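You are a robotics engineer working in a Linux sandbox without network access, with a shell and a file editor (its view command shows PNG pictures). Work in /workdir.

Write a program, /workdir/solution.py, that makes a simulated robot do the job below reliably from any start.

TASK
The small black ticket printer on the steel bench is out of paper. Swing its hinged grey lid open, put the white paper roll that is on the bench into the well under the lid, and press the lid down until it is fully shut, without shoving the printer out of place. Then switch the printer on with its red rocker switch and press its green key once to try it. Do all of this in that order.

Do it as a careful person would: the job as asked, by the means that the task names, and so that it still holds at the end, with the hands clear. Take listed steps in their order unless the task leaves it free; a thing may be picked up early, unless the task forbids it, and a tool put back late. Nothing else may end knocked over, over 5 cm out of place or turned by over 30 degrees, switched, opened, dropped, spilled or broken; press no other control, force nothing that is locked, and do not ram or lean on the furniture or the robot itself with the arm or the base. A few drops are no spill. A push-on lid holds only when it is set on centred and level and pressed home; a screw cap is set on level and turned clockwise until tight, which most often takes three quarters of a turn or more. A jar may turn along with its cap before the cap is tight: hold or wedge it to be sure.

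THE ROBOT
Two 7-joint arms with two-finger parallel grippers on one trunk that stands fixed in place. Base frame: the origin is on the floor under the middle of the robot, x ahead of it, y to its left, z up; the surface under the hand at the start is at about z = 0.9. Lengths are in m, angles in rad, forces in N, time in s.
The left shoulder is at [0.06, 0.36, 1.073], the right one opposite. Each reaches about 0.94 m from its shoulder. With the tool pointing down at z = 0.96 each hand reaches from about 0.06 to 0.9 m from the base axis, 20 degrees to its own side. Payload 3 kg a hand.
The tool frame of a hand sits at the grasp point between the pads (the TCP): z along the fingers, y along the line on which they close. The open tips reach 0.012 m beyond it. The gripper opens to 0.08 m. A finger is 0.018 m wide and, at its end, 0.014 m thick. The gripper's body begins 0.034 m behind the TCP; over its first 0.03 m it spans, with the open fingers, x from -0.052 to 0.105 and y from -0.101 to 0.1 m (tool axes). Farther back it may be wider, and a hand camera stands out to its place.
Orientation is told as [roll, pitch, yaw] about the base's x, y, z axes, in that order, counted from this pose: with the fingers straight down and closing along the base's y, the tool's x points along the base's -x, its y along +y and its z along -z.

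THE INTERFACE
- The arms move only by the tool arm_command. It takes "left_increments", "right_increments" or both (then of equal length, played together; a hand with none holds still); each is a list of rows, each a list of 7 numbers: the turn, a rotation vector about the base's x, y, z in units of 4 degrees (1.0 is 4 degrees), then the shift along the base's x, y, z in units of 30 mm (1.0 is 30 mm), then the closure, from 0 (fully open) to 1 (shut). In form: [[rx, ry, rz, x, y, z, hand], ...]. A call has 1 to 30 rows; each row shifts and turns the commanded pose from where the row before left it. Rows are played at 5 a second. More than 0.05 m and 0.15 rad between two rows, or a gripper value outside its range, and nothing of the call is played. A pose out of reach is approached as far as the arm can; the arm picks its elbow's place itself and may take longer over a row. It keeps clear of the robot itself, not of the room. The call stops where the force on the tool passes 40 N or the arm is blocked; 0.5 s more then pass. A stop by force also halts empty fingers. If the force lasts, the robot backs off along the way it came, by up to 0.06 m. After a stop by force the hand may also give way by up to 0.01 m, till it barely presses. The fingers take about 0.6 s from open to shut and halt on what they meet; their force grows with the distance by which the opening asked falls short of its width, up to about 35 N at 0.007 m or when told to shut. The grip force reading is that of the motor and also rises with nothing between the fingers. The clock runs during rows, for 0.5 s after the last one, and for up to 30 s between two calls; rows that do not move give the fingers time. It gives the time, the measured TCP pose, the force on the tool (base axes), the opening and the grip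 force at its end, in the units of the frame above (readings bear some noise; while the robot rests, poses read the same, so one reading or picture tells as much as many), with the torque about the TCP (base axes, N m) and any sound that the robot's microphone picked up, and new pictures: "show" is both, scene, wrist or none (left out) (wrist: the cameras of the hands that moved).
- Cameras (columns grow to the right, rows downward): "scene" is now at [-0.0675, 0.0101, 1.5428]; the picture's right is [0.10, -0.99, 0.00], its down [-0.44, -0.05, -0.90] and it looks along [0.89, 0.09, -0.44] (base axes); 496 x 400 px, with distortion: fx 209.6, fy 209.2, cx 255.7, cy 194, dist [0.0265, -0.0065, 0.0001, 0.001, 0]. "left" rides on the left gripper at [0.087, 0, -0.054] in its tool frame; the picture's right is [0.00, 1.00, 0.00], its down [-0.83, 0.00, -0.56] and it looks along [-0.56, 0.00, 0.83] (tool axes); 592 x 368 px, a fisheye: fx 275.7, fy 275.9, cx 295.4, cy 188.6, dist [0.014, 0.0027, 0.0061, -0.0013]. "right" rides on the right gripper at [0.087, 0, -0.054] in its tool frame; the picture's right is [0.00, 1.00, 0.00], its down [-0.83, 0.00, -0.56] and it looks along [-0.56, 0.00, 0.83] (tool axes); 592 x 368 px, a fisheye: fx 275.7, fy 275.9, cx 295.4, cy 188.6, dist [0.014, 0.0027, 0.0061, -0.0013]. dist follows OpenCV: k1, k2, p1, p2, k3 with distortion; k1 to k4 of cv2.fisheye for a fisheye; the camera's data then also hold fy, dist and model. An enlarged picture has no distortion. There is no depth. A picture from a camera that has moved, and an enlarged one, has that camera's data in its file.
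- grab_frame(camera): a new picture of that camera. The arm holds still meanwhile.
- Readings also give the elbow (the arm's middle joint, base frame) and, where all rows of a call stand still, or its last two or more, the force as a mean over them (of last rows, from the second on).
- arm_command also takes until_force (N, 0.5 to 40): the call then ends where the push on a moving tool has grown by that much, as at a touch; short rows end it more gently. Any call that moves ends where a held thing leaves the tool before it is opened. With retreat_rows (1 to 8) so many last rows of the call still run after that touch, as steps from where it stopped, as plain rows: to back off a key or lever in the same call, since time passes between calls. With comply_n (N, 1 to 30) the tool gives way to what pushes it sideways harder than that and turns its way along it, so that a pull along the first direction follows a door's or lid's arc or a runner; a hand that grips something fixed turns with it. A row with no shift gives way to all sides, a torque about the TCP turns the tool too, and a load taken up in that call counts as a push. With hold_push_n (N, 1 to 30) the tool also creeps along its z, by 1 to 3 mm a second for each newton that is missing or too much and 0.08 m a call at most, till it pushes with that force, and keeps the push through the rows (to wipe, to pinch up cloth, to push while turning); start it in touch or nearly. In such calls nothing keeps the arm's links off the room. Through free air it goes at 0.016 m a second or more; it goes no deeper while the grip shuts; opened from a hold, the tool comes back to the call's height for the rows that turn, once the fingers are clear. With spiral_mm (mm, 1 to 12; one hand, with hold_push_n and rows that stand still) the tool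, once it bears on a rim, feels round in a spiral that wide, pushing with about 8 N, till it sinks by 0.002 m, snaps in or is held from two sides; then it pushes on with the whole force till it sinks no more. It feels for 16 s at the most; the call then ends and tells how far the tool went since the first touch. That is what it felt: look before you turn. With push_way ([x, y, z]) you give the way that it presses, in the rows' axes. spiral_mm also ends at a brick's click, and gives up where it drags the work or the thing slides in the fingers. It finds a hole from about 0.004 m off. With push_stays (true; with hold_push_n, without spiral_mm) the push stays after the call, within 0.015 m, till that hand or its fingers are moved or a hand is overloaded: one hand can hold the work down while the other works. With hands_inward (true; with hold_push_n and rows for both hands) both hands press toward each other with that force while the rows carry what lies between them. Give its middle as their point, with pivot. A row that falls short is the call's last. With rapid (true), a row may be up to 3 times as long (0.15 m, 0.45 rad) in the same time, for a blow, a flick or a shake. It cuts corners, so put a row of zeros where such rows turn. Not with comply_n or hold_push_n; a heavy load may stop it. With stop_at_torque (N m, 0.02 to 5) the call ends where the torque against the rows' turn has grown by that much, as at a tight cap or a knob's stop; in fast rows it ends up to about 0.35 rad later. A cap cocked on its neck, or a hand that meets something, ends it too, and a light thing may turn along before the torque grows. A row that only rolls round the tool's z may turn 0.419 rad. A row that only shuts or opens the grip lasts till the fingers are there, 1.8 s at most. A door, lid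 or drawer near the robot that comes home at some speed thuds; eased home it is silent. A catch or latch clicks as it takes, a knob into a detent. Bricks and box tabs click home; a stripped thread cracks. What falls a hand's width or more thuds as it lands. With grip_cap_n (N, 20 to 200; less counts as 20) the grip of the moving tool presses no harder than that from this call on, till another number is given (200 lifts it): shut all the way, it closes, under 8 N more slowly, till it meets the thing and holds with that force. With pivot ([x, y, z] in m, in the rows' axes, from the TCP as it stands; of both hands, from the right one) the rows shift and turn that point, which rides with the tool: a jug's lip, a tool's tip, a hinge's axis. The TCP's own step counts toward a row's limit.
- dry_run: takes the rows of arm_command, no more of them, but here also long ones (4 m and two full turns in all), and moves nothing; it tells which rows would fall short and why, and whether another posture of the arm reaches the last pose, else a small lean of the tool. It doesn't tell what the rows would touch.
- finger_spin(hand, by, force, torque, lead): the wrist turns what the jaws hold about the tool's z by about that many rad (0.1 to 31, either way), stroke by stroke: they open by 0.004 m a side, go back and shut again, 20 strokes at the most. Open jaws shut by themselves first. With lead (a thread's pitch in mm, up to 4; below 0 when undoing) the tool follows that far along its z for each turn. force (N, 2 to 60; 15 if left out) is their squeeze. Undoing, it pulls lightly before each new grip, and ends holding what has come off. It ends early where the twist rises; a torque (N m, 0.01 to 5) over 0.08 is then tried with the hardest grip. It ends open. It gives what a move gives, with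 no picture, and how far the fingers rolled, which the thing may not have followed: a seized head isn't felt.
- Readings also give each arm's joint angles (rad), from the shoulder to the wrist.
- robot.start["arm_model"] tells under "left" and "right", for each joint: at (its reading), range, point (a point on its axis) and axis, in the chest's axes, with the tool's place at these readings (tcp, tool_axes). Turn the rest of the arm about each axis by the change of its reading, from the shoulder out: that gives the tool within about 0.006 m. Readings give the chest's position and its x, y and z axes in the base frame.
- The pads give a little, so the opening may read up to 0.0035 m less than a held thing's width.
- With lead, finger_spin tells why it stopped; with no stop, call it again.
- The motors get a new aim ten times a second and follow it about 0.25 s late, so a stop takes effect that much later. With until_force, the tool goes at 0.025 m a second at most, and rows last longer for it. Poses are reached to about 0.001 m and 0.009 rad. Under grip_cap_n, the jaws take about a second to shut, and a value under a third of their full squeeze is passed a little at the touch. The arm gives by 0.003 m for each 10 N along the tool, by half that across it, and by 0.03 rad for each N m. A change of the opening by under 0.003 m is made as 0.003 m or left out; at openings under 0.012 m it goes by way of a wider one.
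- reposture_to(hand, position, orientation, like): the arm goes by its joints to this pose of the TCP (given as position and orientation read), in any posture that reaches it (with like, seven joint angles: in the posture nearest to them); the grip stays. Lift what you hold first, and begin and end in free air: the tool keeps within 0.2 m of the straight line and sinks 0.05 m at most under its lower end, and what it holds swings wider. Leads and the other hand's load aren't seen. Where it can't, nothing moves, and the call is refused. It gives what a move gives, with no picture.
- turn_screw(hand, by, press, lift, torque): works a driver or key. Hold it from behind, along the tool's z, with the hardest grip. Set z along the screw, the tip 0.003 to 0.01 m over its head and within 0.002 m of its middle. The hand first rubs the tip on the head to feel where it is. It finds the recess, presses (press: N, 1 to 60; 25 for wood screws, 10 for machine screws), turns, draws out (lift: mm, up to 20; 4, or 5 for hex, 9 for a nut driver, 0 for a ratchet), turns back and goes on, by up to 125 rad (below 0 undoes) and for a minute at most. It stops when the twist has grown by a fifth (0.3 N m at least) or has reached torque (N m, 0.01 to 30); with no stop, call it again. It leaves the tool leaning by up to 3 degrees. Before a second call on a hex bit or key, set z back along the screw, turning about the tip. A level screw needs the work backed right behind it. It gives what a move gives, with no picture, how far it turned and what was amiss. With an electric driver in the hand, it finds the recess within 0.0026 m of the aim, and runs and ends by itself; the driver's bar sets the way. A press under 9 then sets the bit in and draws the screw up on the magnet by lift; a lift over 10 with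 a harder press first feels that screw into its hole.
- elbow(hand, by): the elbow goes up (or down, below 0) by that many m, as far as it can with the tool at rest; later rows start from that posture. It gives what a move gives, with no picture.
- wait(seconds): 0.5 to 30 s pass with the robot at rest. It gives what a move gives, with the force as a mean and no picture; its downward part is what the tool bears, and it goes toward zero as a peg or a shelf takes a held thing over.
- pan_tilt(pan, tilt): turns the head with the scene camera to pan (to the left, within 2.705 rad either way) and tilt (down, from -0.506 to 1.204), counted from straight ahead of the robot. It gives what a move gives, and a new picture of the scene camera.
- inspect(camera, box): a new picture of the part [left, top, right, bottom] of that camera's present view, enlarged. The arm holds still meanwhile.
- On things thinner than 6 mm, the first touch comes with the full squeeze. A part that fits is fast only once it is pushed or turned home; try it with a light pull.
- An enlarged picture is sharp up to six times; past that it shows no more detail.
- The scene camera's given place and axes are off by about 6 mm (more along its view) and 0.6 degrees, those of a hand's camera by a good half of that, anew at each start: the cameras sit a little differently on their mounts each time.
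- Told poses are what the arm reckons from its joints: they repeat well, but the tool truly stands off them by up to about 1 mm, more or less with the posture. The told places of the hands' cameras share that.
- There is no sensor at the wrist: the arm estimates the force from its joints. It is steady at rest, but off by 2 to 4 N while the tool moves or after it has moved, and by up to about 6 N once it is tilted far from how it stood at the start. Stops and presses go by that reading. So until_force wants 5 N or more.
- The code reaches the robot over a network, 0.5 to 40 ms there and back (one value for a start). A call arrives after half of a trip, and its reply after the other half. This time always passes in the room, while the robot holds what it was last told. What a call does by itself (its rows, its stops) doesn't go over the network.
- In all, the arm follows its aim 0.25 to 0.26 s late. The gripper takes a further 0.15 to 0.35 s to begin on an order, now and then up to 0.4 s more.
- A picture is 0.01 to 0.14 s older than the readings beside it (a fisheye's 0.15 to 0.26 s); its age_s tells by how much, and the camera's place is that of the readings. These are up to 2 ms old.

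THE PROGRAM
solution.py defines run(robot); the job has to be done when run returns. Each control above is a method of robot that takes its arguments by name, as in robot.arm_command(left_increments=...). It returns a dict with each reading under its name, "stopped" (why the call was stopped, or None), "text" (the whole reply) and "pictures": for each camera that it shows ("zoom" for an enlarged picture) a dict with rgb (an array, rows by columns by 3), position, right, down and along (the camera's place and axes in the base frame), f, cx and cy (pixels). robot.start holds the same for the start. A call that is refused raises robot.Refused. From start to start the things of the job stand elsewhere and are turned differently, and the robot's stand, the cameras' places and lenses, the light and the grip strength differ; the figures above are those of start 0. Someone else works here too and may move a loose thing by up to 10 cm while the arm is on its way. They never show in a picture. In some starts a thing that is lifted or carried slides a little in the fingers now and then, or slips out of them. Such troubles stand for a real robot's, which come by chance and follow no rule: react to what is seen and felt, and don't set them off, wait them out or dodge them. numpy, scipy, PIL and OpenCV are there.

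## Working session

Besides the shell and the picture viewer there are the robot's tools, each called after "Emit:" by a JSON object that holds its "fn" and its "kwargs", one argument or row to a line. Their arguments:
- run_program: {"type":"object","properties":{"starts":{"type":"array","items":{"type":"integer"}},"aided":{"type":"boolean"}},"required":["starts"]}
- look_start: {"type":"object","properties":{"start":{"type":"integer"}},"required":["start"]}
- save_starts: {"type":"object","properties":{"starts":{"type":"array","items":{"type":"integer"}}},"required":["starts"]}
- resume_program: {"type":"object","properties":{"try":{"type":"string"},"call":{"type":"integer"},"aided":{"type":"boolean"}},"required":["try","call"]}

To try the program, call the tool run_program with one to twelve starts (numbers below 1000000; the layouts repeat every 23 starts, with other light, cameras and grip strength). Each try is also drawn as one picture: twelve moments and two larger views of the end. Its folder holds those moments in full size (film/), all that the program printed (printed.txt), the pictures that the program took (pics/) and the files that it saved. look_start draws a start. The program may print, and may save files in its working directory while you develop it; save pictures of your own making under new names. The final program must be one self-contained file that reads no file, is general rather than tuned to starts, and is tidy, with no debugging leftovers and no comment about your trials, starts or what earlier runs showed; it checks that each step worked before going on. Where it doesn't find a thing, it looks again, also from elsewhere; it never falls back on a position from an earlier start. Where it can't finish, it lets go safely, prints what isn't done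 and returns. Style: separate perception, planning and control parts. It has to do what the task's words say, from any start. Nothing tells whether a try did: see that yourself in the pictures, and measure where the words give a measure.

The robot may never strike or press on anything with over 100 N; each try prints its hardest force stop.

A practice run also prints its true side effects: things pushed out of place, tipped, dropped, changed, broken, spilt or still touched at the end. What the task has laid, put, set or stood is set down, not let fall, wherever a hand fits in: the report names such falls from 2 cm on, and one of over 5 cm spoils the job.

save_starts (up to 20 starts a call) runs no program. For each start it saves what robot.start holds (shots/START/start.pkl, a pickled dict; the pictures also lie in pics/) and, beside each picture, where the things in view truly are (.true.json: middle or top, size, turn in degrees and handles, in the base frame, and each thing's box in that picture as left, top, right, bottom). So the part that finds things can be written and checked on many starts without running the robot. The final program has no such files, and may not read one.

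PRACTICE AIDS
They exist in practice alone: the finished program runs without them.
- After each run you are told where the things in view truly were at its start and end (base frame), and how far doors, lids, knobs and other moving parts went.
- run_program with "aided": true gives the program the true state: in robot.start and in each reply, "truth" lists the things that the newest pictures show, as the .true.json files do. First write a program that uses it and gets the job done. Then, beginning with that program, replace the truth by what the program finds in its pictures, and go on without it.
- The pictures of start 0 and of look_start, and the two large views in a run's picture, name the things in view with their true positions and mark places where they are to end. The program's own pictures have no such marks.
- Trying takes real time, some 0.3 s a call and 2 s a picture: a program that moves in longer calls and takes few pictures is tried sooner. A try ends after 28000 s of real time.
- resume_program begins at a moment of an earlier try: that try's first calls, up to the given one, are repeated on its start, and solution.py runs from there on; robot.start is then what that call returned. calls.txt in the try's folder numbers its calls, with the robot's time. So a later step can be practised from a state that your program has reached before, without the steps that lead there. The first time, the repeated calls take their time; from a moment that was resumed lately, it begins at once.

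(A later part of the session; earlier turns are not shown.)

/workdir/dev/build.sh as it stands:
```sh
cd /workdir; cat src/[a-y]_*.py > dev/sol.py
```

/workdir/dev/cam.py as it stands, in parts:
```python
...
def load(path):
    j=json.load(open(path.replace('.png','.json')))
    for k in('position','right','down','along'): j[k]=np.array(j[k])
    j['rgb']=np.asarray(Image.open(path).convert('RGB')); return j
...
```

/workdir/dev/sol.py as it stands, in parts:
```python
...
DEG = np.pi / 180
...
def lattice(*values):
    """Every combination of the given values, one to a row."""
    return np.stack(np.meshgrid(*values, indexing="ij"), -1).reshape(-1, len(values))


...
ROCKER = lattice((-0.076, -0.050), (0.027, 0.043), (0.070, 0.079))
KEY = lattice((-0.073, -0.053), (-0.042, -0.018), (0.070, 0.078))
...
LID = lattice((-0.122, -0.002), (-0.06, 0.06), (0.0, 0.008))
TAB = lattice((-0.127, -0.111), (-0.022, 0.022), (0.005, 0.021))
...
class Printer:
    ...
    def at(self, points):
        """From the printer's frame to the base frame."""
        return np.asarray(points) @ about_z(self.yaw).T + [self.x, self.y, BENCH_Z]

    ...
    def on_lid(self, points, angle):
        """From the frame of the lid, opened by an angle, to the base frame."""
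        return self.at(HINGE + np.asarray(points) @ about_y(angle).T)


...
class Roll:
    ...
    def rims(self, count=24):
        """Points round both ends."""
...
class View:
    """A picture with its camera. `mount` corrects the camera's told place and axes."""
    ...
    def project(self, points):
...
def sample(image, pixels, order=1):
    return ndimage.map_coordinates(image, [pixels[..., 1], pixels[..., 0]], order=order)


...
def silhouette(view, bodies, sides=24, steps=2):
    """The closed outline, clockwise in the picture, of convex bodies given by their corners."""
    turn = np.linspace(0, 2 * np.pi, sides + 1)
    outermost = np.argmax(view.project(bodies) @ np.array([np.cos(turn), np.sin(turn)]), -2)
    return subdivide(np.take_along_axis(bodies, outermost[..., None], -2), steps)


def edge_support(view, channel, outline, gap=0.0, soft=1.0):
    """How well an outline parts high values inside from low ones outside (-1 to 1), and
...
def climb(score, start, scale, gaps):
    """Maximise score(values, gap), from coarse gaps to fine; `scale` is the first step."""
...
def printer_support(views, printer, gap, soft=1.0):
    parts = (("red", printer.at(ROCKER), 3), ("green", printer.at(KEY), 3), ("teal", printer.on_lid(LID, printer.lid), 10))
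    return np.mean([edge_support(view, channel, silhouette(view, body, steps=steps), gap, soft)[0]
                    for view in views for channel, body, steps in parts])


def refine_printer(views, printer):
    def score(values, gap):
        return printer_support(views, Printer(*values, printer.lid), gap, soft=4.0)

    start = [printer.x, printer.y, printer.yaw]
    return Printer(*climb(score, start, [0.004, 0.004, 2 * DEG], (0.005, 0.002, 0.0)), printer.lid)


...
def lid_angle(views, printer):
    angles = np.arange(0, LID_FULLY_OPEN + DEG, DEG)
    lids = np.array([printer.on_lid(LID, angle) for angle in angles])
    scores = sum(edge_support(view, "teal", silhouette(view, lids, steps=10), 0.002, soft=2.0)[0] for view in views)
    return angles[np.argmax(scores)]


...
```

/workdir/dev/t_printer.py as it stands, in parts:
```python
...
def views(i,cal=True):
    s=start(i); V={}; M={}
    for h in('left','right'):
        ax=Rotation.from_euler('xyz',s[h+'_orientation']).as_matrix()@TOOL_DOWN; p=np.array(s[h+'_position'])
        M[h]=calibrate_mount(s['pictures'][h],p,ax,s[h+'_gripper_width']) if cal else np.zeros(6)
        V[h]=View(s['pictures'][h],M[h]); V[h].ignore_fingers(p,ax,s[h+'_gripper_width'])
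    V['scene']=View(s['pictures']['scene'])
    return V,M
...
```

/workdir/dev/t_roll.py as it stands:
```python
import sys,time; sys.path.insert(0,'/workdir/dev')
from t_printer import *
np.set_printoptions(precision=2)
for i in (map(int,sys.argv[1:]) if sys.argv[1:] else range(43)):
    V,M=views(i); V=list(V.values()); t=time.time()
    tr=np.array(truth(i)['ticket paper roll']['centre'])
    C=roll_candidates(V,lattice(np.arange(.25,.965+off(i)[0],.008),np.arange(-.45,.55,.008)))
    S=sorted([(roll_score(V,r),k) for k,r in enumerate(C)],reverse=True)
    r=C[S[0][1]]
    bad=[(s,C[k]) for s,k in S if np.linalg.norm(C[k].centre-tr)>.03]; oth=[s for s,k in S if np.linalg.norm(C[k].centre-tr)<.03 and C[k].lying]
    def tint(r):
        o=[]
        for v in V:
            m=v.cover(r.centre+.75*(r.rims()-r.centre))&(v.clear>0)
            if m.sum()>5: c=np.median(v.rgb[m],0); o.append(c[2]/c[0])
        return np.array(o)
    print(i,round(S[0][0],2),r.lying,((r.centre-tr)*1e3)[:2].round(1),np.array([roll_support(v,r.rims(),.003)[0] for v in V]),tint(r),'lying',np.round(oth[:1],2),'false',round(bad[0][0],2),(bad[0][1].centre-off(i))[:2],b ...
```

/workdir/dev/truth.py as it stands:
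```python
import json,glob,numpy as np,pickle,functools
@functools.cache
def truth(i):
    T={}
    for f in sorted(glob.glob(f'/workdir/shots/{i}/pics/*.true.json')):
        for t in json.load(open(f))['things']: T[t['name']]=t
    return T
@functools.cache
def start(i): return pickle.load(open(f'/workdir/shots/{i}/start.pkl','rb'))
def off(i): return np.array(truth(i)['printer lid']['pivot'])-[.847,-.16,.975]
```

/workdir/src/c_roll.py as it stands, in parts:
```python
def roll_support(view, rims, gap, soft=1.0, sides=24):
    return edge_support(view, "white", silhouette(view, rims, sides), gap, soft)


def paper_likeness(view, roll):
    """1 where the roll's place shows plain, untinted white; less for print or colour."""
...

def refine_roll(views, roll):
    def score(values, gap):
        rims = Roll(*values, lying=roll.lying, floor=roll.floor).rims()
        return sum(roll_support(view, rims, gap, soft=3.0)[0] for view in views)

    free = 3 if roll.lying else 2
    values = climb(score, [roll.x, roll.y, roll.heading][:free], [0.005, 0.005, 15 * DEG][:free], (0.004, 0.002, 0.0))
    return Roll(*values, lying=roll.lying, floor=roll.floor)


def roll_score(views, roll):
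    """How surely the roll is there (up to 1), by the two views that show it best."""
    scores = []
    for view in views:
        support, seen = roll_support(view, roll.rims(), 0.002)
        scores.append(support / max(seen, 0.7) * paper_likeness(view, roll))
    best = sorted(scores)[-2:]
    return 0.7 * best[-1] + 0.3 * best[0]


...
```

```bash
cd /workdir; python - <<'E'
s=open('src/c_roll.py').read()
s=s.replace('''def refine_roll(''','''def core_contrast(view, roll):
    """1 where the end that faces the camera shows the roll's dark core, 0 where none shows."""
    end = min(np.split(roll.rims(), 2), key=lambda rim: np.linalg.norm(rim.mean(0) - view.position))
    middle = end.mean(0)
    core, paper = (view.project(middle + share * (end - middle)) for share in (0.08, 0.6))
    if not sample(view.clear, core, 0).all():
        return 0.0
    core, paper = (sample(view.channels["white"], pixels) for pixels in (core, paper))
    return float(np.clip((1 - core.mean() / max(np.percentile(paper, 15), 1.0)) / 0.25, 0, 1))


def refine_roll(''')
s=s.replace('''        support, seen = roll_support(view, roll.rims(), 0.002)
        scores.append(support / max(seen, 0.7) * paper_likeness(view, roll))
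''','''        support, seen = roll_support(view, roll.rims(), 0.002, soft=1.5)
        scores.append(support / max(seen, 0.7) * paper_likeness(view, roll) * (1 + 0.25 * core_contrast(view, roll)))
''')
open('src/c_roll.py','w').write(s)
E
bash dev/build.sh; python dev/t_roll.py | cut -c1-170
```

```text
0 1.23 False [-3.   0.6] [1.   0.95 1.  ] [1.05 1.09 1.02] lying [0.88] false 0.66 [0.71 0.48] True [0.95 0.95 0.9 ] 0.8
1 1.21 False [-4.6  1. ] [1.   0.99 1.  ] [1.08 1.08 1.09] lying [0.95] false 0.7 [0.91 0.43] True [0.79 0.79 0.8 ] 0.8
2 1.15 False [ 1.3 -1.2] [1.   0.92 0.98] [0.95 1.06 0.95] lying [0.91] false 0.37 [0.55 0.24] True [1.09 1.18 1.04] 0.8
3 1.17 False [-5.7  1.9] [0.99 0.92 0.99] [0.96 0.87 0.98] lying [0.84] false 0.47 [0.54 0.25] True [1.09 0.98 1.09] 0.6
4 1.17 False [ 1.2 -1.1] [1.   0.93 0.52] [0.96 1.05 1.06] lying [0.82] false 0.43 [0.55 0.23] True [1.11 1.18 1.17] 0.7
5 1.14 False [-1.1 -1. ] [1.   0.91 0.22] [0.97 0.99 1.02] lying [0.5] false 0.7 [0.81 0.1 ] True [1.16 0.98 1.01] 0.7
6 1.2 False [-2.   0.3] [1.   0.95 0.51] [0.98 0.97 0.96] lying [0.8] false 0.48 [0.55 0.24] True [1.06 1.09 1.06] 0.8
7 1.07 False [-4.4 -2.2] [0.98 0.7  0.2 ] [1.01 0.98 1.  ] lying [0.61] false 0.48 [0.55 0.26] True [1.04 1.08 0.99] 0.7
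8 1.02 False [-1.8  1.5] [1.   0.45 0.63] [1.04 0.95 0.98] lying [0.79] false 0.58 [0.71 0.48] True [0.85 0.98 0.46] 0.8
9 1.15 False [ 1.  -2.2] [1.   0.95 0.08] [1.01 1.05 1.06] lying [0.77] false 0.48 [0.55 0.26] True [1.21 1.17 1.11] 0.8
10 1.21 False [ 0.2 -0.2] [1.   0.99 0.83] [0.98 1.06 1.  ] lying [0.84] false 0.47 [0.73 0.49] True [0.88 1.09 0.81] 0.8
11 1.01 False [-4.7 -2.9] [0.99 0.15 0.73] [1.03 0.99] lying [0.8] false 0.48 [0.72 0.5 ] False [0.89 1.02 0.72] 0.8
12 1.12 False [1.3 2. ] [0.98 0.93 0.94] [0.99 0.94 0.94] lying [0.81] false 0.55 [0.55 0.26] False [1.01 1.03 0.95] 0.8
13 1.23 False [-0.1 -0.1] [1.   0.91 1.  ] [0.99 0.98 1.02] lying [0.83] false 0.42 [0.55 0.23] True [1.15 1.1  1.13] 0.6
14 1.16 False [-1.3  0.3] [1.   0.91 0.69] [1.07 0.99 1.02] lying [0.67] false 0.42 [0.55 0.26] False [1.26 1.12 1.12] 0.7
15 1.09 False [ 2.3 -1.9] [0.99 0.82 0.93] [0.88 0.88 0.89] lying [0.87] false 0.53 [0.55 0.25] True [0.9  0.98 0.93] 0.7
16 1.19 False [-1.4 -0.1] [1.   0.94 0.97] [1.02 1.07 1.07] lying [0.75] false 0.42 [0.55 0.25] True [1.15 1.18 1.16] 0.8
17 1.19 False [-1.4 -0.9] [1.   0.96 0.62] [0.97 0.96 0.95] lying [0.63] false 0.52 [0.55 0.25] True [1.01 0.98 0.97] 0.7
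18 1.23 False [-1.5 -2.6] [1.   0.97 1.  ] [1.07 1.06 1.07] lying [0.94] false 0.48 [0.7  0.42] True [0.82 1.01 0.85] 0.8
19 1.1 False [ 3.4 -2. ] [0.99 0.27 0.95] [1.08 1.04 1.07] lying [0.91] false 0.62 [0.71 0.48] True [0.88 1.06 0.83] 0.8
20 1.21 False [-0.5 -2.2] [1.   0.97 0.82] [1.04 1.04 1.03] lying [0.77] false 0.43 [0.55 0.25] True [1.27 1.17 1.13] 0.8
21 1.16 False [0.2 2. ] [1.   0.89 0.95] [1.05 1.02 1.06] lying [0.86] false 0.45 [0.55 0.25] True [1.22 1.17 1.16] 0.8
22 1.08 False [1.5 0.8] [1.   0.65 0.9 ] [1.06 0.95 1.02] lying [0.8] false 0.51 [0.71 0.48] True [0.87 0.8  0.77] 0.8
23 1.17 False [-2.8 -0.1] [1.   0.93 0.65] [1.07 0.98 1.02] lying [0.81] false 0.51 [0.71 0.49] True [0.87 0.82 0.8 ] 0.7
24 1.19 False [ 2.  -3.8] [1.   0.83 0.77] [1.   1.02 0.89] lying [0.83] false 0.46 [0.55 0.24] True [1.14 1.14 0.97] 0.9
25 1.15 False [-1.5  1.3] [1.   0.92 0.47] [0.97 0.98 1.  ] lying [0.7] false 0.31 [0.55 0.25] False [1.09 1.09 1.1 ] 0.7
26 1.19 False [ 0.4 -1.4] [1.   0.88 0.98] [1.01 1.07 1.  ] lying [0.87] false 0.52 [0.7  0.46] False [0.84 1.09 0.65] 0.9
27 1.14 False [-0.7 -3.1] [0.99 0.95 0.99] [1.12 1.1  1.09] lying [0.9] false 0.48 [0.55 0.24] True [1.32 1.25 1.19] 0.7
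28 1.17 False [-3.4 -1.8] [0.99 0.97 0.98] [0.99 1.03 1.02] lying [0.84] false 0.47 [0.97 0.19] True [0.92 0.99 0.98] 0.7
29 1.06 False [-2.8  3.6] [0.98 0.57 0.97] [1.28 1.12 1.11] lying [0.84] false 0.8 [0.93 0.45] True [0.93 0.96 0.83] 0.8
30 0.94 False [2.5 1. ] [0.98 0.   0.61] [1.   0.99] lying [0.71] false 0.42 [0.71 0.49] True [0.82 1.04 0.85] 0.9
31 1.04 False [ 0.2 -4.3] [0.99 0.01 0.79] [1.13 0.91] lying [0.8] false 0.54 [0.73 0.49] True [0.91 1.03 0.74] 0.9
32 1.2 False [-1.4 -1.1] [1.   0.89 0.99] [1.06 1.19 1.07] lying [0.74] false 0.18 [ 0.62 -0.02] False [1.19 1.69 1.09] 0.7
33 1.23 False [-1.4 -1.1] [1.   0.93 1.  ] [0.95 1.03 1.02] lying [0.84] false 0.32 [0.72 0.5 ] True [0.75 0.87 0.68] 0.7
34 1.09 False [-4.3 -0.7] [0.94 0.66 0.95] [1.04 0.96 0.99] lying [0.88] false 0.5 [0.55 0.25] True [1.16 1.06 1.07] 0.8
35 1.15 False [2.5 0.9] [1.   0.92 0.8 ] [0.98 0.99 0.94] lying [0.87] false 0.43 [0.55 0.25] True [1.08 1.1  1.02] 0.7
36 1.2 False [-4.5  2.7] [1.   0.88 0.99] [1.01 0.96 0.99] lying [0.82] false 0.49 [0.73 0.47] True [0.91 0.56 0.81] 0.6
37 1.14 False [-3.  -0.3] [0.99 0.94 0.99] [1.04 1.11 1.06] lying [0.77] false 0.31 [ 0.61 -0.08] True [1.64 1.37 1.05] 0.8
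38 1.03 False [ 3.7 -3.7] [0.99 0.   0.75] [0.99 0.99] lying [0.8] false 0.44 [0.73 0.49] True [0.8  0.93 0.81] 0.8
39 1.19 False [-2.9 -0.1] [1.   0.91 0.98] [1.21 1.16 1.07] lying [0.83] false 0.49 [0.72 0.48] True [0.98 0.68 0.83] 0.7
40 1.17 False [-1.4 -4.1] [1.   0.92 0.94] [1.02 1.1  0.95] lying [0.85] false 0.5 [0.7  0.45] False [0.89 1.13 0.74] 0.7
41 1.17 False [-0.2 -0.3] [1.   0.95 0.66] [1.03 0.96 1.05] lying [0.8] false 0.54 [0.74 0.05] True [1.   0.88 1.04] 0.7
42 0.94 False [-5.4 -1.2] [0.99 0.1  0.51] [1.05 1.  ] lying [0.76] false 0.78 [0.95 0.13] False [1.05 0.99] 0.8
```

```bash
cd /workdir; cat > dev/t_mask.py <<'E'
import sys,time; sys.path.insert(0,'/workdir/dev')
from t_printer import *
from PIL import Image
def bare(view):
    pts=lattice(np.arange(.35,.9,.02),np.arange(-.3,.3,.02),[BENCH_Z]); px=view.project(pts); ok=sample(view.clear,px,0)>0
    smooth=cv2.GaussianBlur(view.rgb,(0,0),1.2)+6
    ref=np.array([np.median(sample(smooth[...,k],px[ok])) for k in range(3)])
    r=smooth/ref
    return (r.mean(-1)>1.55),(r[...,0]/r[...,2]>1.3)
rows=[]
for i in map(int,sys.argv[1:]):
    V,M=views(i); row=[]
    for k in('scene','left','right'):
        v=V[k]; a,b=bare(v); im=(255*(v.rgb/255)**.8); im[a]=im[a]*.5+[0,127,0]; im[b]=im[b]*.5+[127,0,0]
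        im=im[-368:] if k!='scene' else im[120:,60:440]
        im=cv2.resize(im,None,fx=.6,fy=.6,interpolation=cv2.INTER_AREA) if k!='scene' else cv2.resize(im,(300,221))
        row.append(im)
    rows.append(np.hstack(row))
n=len(rows)//2
Image.fromarray(np.hstack([np.vstack(rows[:n]),np.vstack(rows[n:])]).astype('uint8')).save('dev/t.png')
E
python dev/t_mask.py 3 5 7 8 15 19 21 29 31 32 34 37 41 42
```

```text
(no output)
```

View /workdir/dev/t.png

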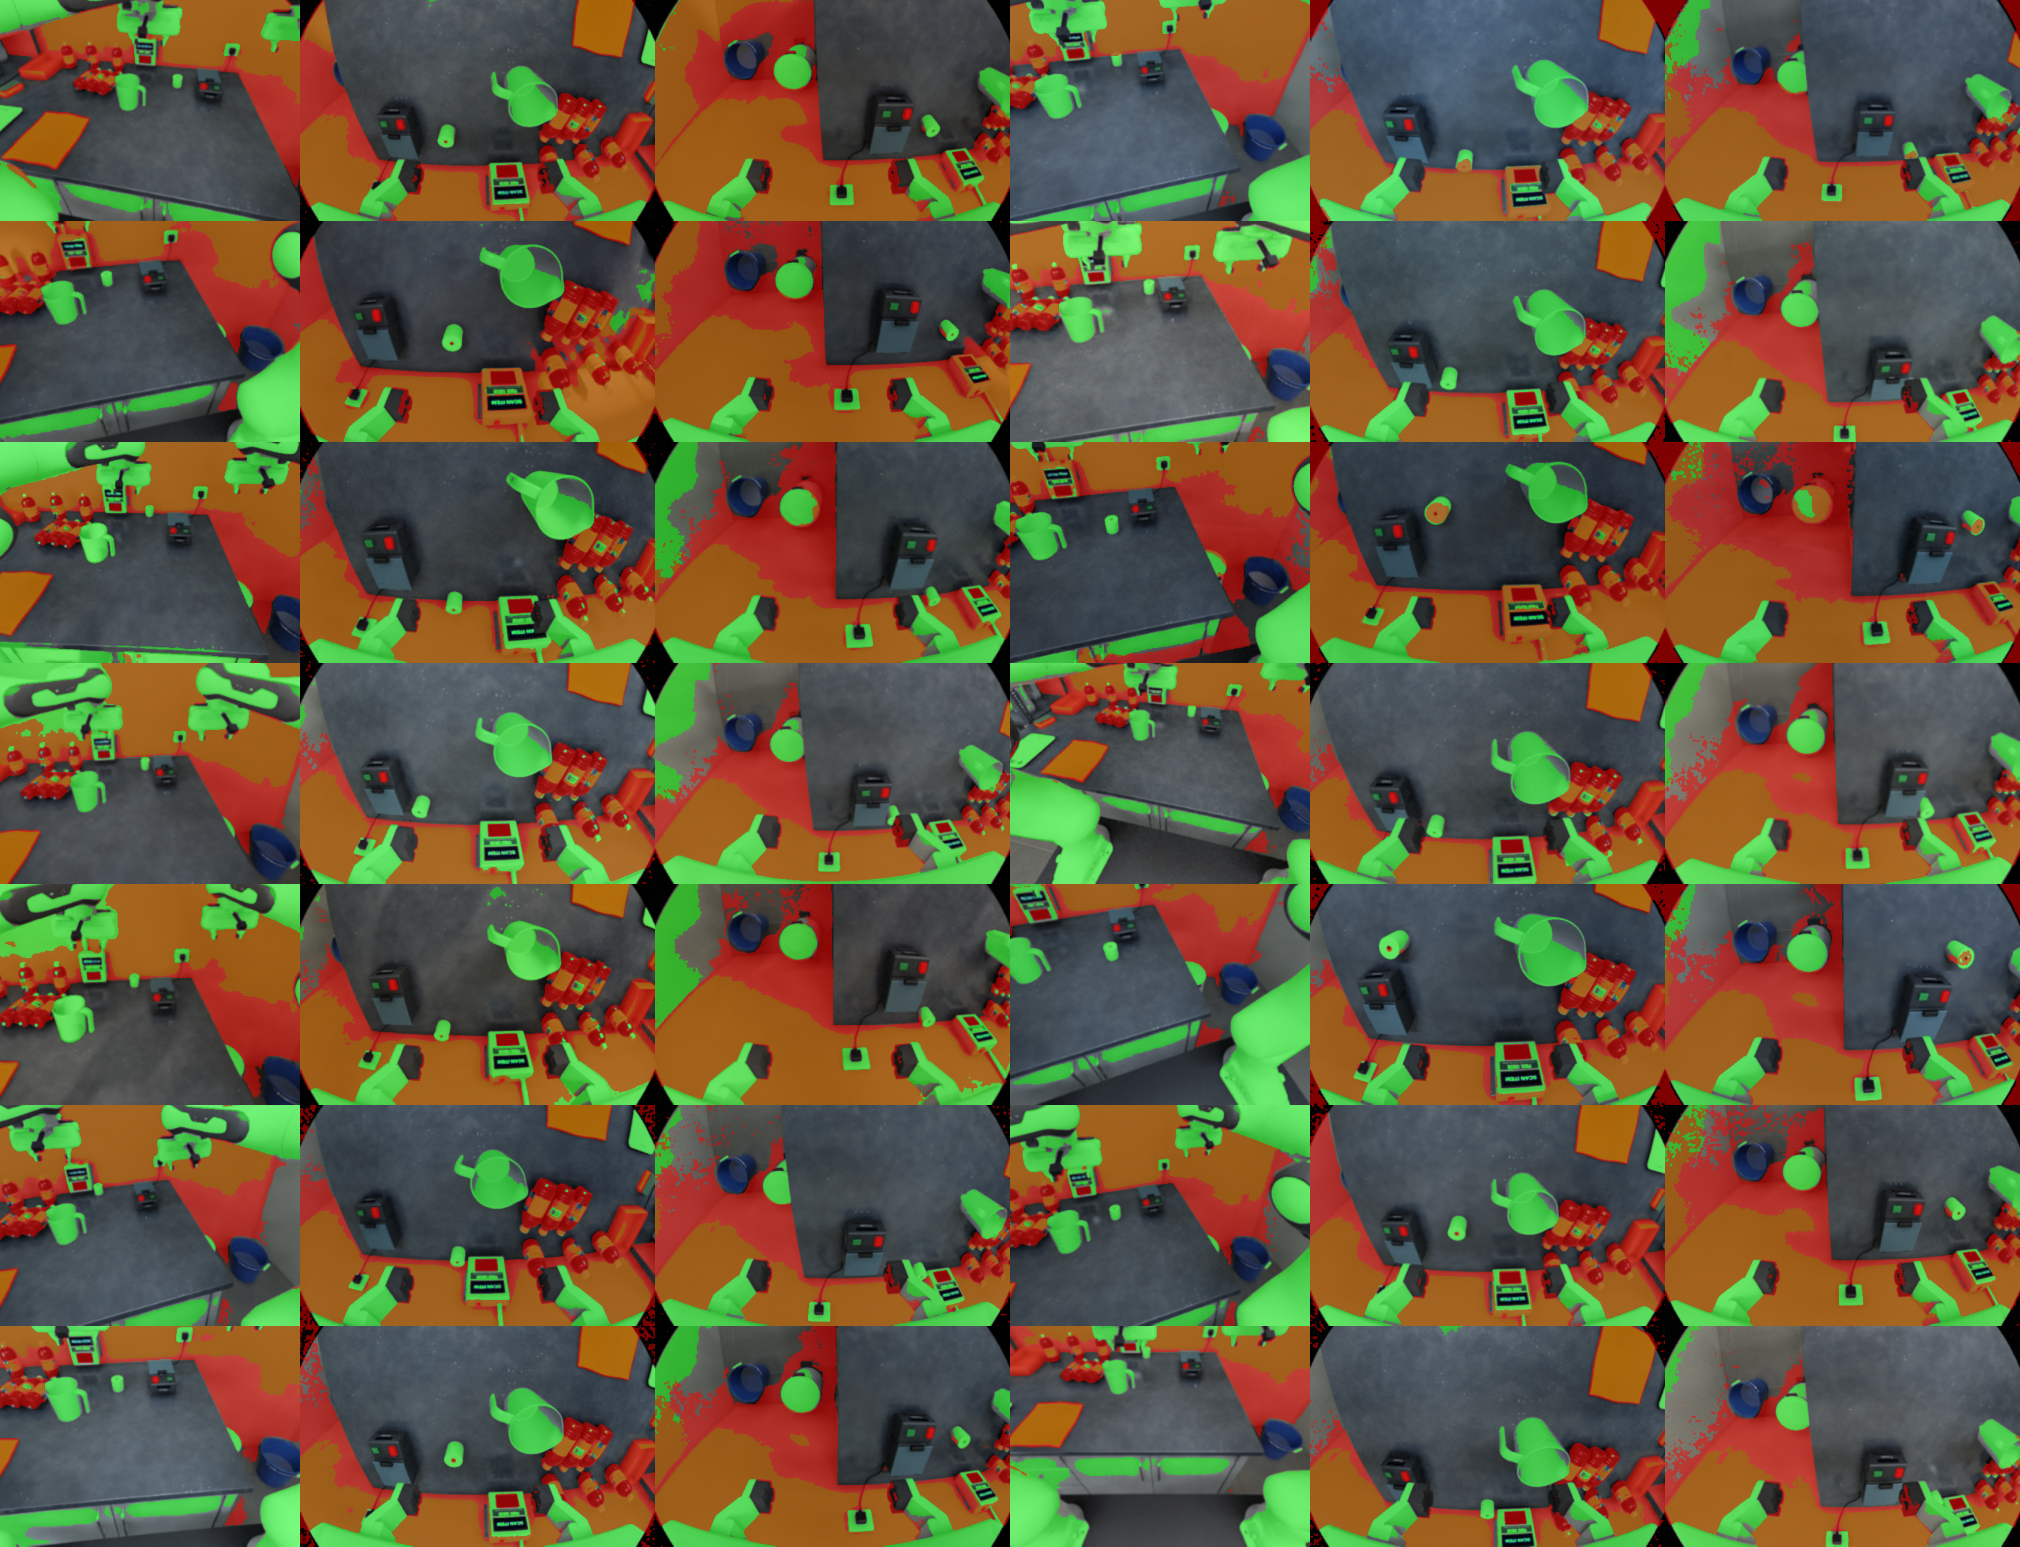

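```bash
cd /workdir; python - <<'E'
import sys; sys.path.insert(0,'dev')
from t_printer import *
from cam import load
from PIL import Image
V,M=views(0)
P=[View(load(f'runs/010_start0/pics/0{n}_right.png'),M['right']) for n in (78,81,84)]
def ortho(v,o,u,w,su,sv,res=.00025):
    U,W=np.meshgrid((np.arange(int(su/res))*res-su/2),(np.arange(int(sv/res))*res-sv/2))
    px=v.project(np.array(o)+U[...,None]*u+W[...,None]*w).astype('f4')
    im=cv2.remap(v.rgb,px[...,0],px[...,1],cv2.INTER_LINEAR); im[::40]=im[::40]*.6+[100,100,0]; im[:,::40]=im[:,::40]*.6+[100,100,0]
    return im
rows=[]
for x in(.646,.650,.654):
    rows.append(np.hstack([ortho(v,[x,-.161,.94],np.array([0,-1,0]),np.array([0,0,-1]),.12,.08) for v in P]))
for z in(.905,.92):
    rows.append(np.hstack([ortho(v,[.627,-.161,z],np.array([0,-1,0]),np.array([-1,0,0]),.12,.08) for v in P]))
Image.fromarray(np.vstack(rows).clip(0,255).astype('uint8')).save('dev/t.png')
for f in ['010_start0/pics/048','010_start0/pics/064','010_start0/pics/078','010_start0/pics/084','009_start0/pics/029','009_start0/pics/088']:
    v=View(load(f'runs/{f}_right.png'),M['right']); p=Printer(.75,-.158,0.01); p=replace(p,lid=lid_angle([v],p)); q=refine_printer([v],p)
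    print(f,round(q.x,4),round(q.y,4),round(q.yaw/DEG,2),lid_angle([v],q)/DEG,printer_support([v],q,.002))
E
```

```text
010_start0/pics/048 0.7483 -0.1569 0.05 8.0 0.3566416931074375
010_start0/pics/064 0.7476 -0.1579 0.68 93.0 0.6669828177483662
010_start0/pics/078 0.7511 -0.1632 -2.93 1.0 0.661494913413368
010_start0/pics/084 0.7511 -0.1601 -2.08 1.0 0.7335335590243229
009_start0/pics/029 0.7453 -0.1589 0.34 100.0 0.6210364892144573
009_start0/pics/088 0.7476 -0.156 2.81 1.0 0.6821067475950304
```

View /workdir/dev/t.png

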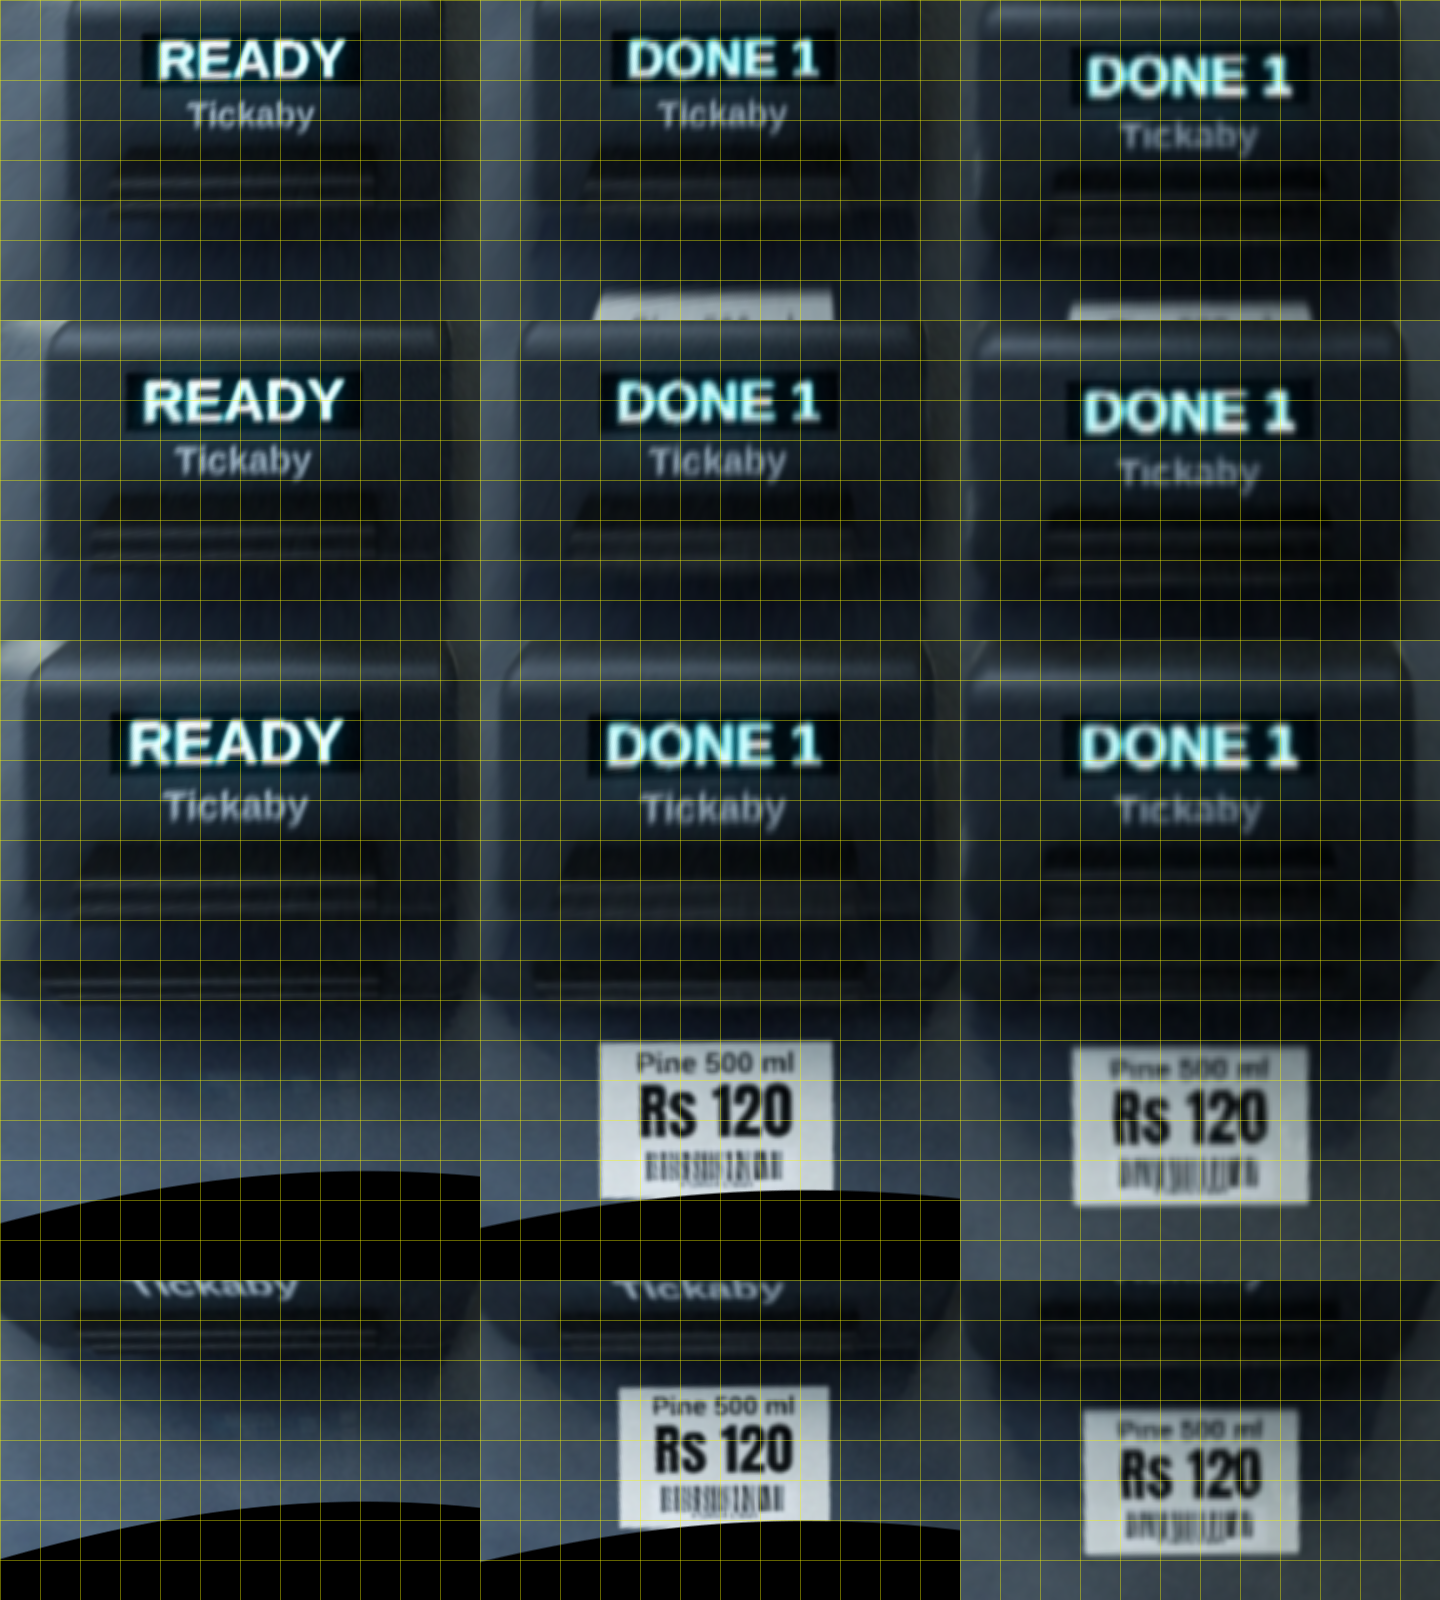

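```bash
cd /workdir; cat > dev/ov.py <<'E'
import sys; sys.path.insert(0,'/workdir/dev')
from sol import *
from PIL import Image
def overlay(v,bodies,k=2,gam=.7,col=(255,255,0)):
    im=cv2.resize((255*(v.rgb/255)**gam).astype('uint8'),None,fx=k,fy=k,interpolation=cv2.INTER_CUBIC)
    for b in bodies:
        px=(v.project(silhouette(v,b,48,6))+.5)*k-.5
        cv2.polylines(im,[np.rint(px*8).astype('int32')],False,col,1,cv2.LINE_AA,3)
    return im
def save(ims,cols,out='/workdir/dev/t.png'):
    ims=list(ims)
    while len(ims)%cols: ims.append(ims[0]*0)
    Image.fromarray(np.vstack([np.hstack(ims[i:i+cols]) for i in range(0,len(ims),cols)])).save(out)
E
python - <<'E'
import sys; sys.path.insert(0,'dev')
from t_printer import *
from cam import load
from ov import *
V,M=views(0); ims=[]
for f,l in [('010_start0/pics/064',99),('010_start0/pics/078',0),('010_start0/pics/084',0),('009_start0/pics/088',0)]:
    v=View(load(f'runs/{f}_right.png'),M['right']); p=Printer(.748,-.161,0,l*DEG)
    ims.append(overlay(v,[p.at(ROCKER),p.at(KEY),p.on_lid(LID,p.lid),p.on_lid(TAB,p.lid)],2)[:,200:1100])
save(ims,2)
E
```

```text
(no output)
```

View /workdir/dev/t.png

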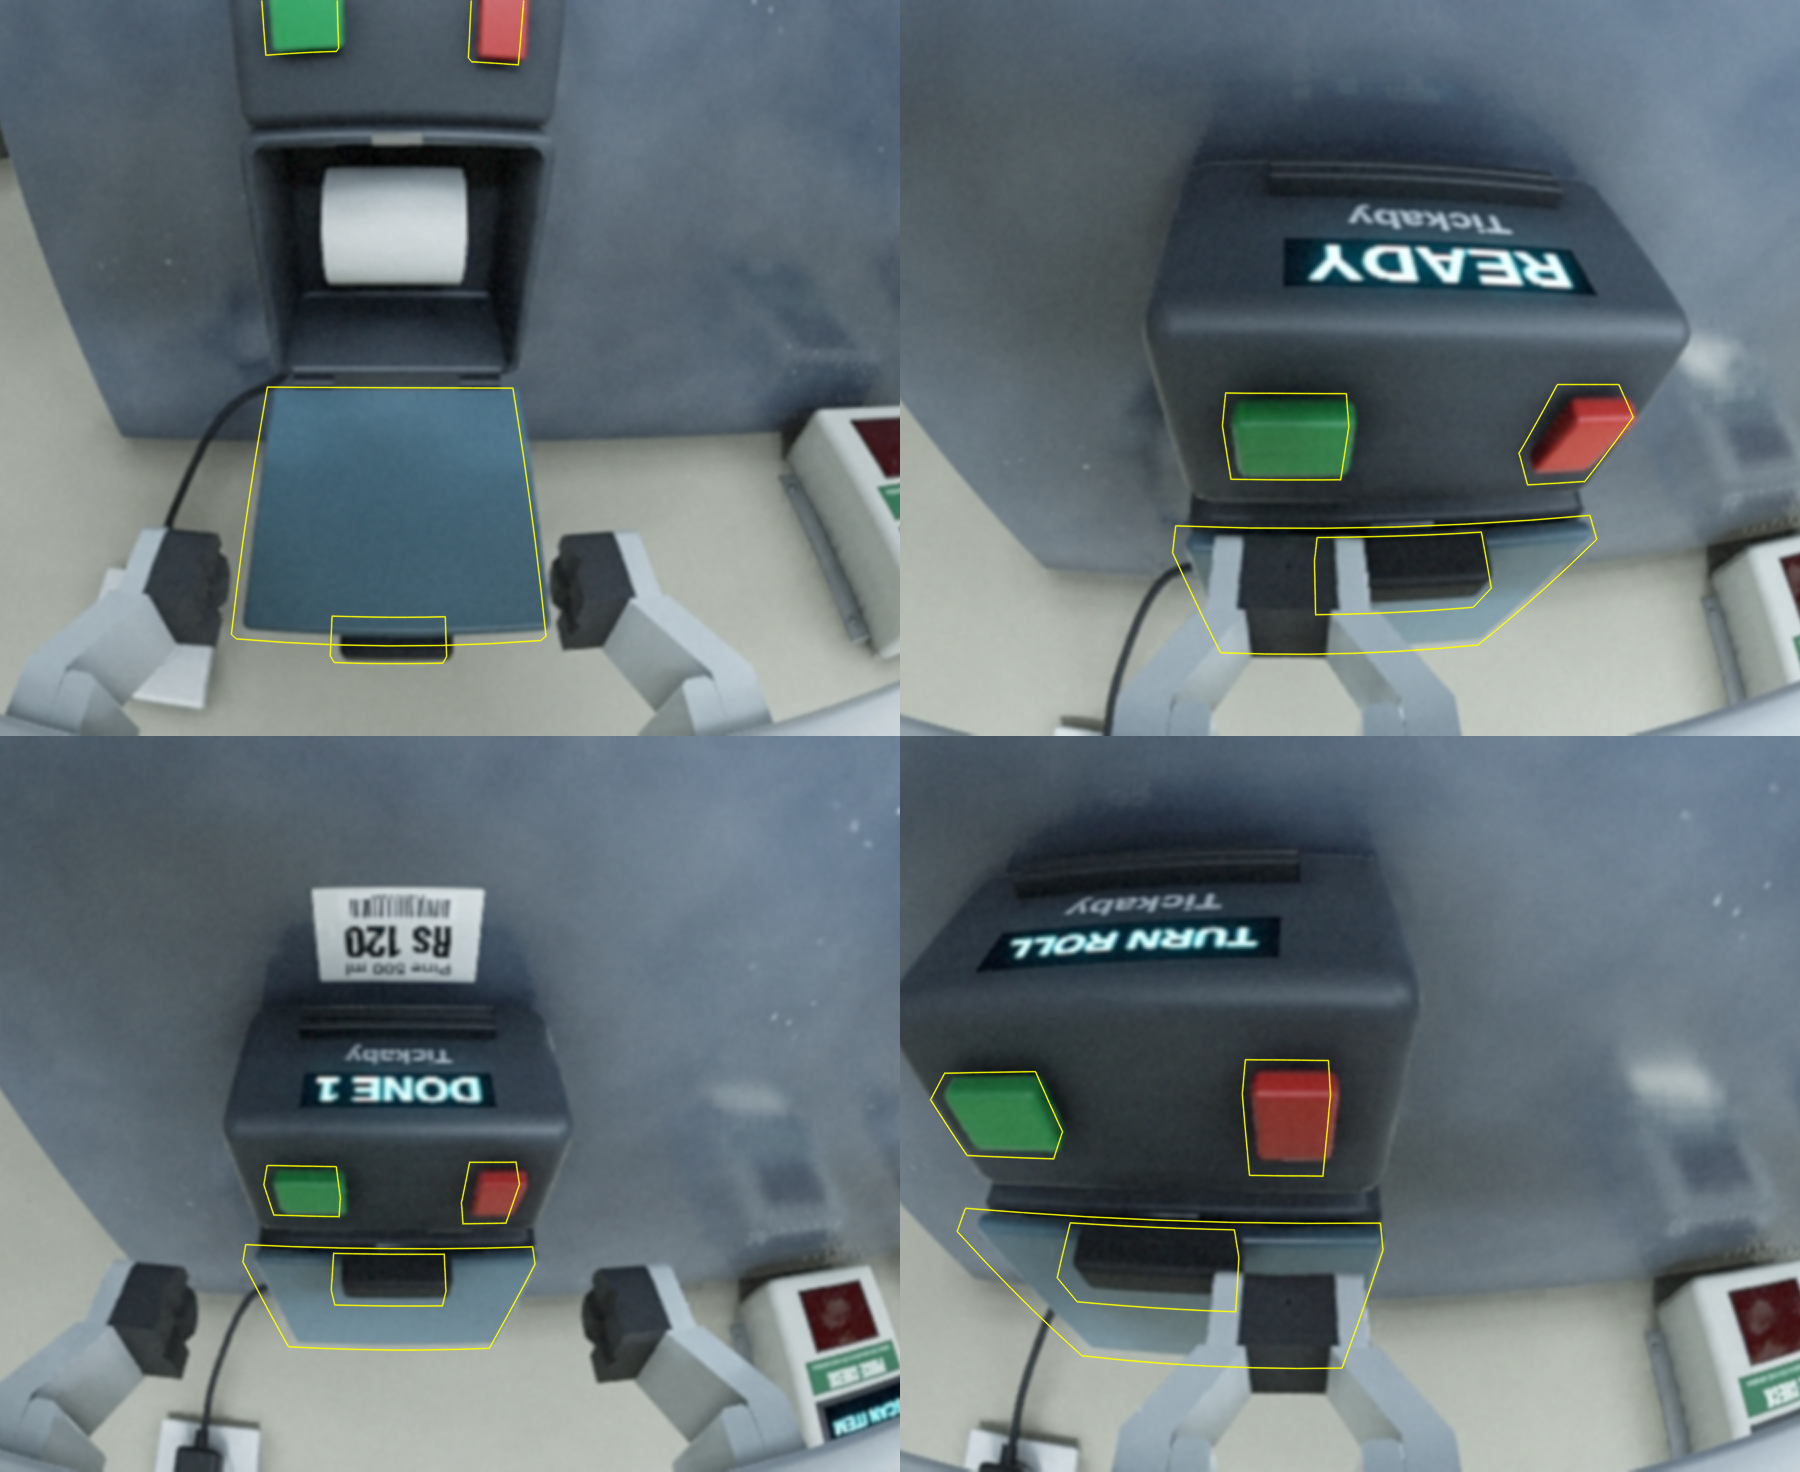

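```bash
cd /workdir; python - <<'E'
import sys; sys.path.insert(0,'dev')
from t_printer import *
from cam import load
np.set_printoptions(precision=4)
V,M=views(0)
L=[('010_start0/pics/064',99),('010_start0/pics/056',99),('009_start0/pics/029',99),('010_start0/pics/078',0),('010_start0/pics/084',0),('010_start0/pics/081',0),('009_start0/pics/088',0),('009_start0/pics/107',0)]
VV=[(View(load(f'runs/{f}_right.png'),M['right']),l*DEG) for f,l in L]
p=Printer(.748,-.161,0)
def fit(ch,mk,x0,sub=VV):
    def sc(v,gap): return np.mean([edge_support(w,ch,silhouette(w,mk(v,l),steps=8),gap,4.)[0] for w,l in sub])
    v=np.array(x0)
    for k in range(3): v=climb(sc,v,[.002]*len(x0),(.002,.001,0,0))
    print(ch,v,sc(v,0))
fit('red',lambda v,l:p.at(lattice(v[:2],v[2:4],[.070,v[4]])),[-.075,-.051,.029,.044,.078])
fit('green',lambda v,l:p.at(lattice(v[:2],v[2:4],[.070,v[4]])),[-.072,-.054,-.04,-.017,.078])
fit('teal',lambda v,l:p.on_lid(lattice(v[:2],v[2:4],v[4:6]),l),[-.119,-.002,-.056,.06,0,.007],[VV[k] for k in(0,2,4)])
E
```

```text
red [-0.0719 -0.0523  0.0298  0.045   0.0765] 0.3892558006427805
green [-0.0715 -0.0542 -0.0395 -0.0165  0.0768] 0.2979124752053455
teal [-0.1152 -0.0002 -0.0564  0.0627  0.0007  0.0041] 0.45791079623390396
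```

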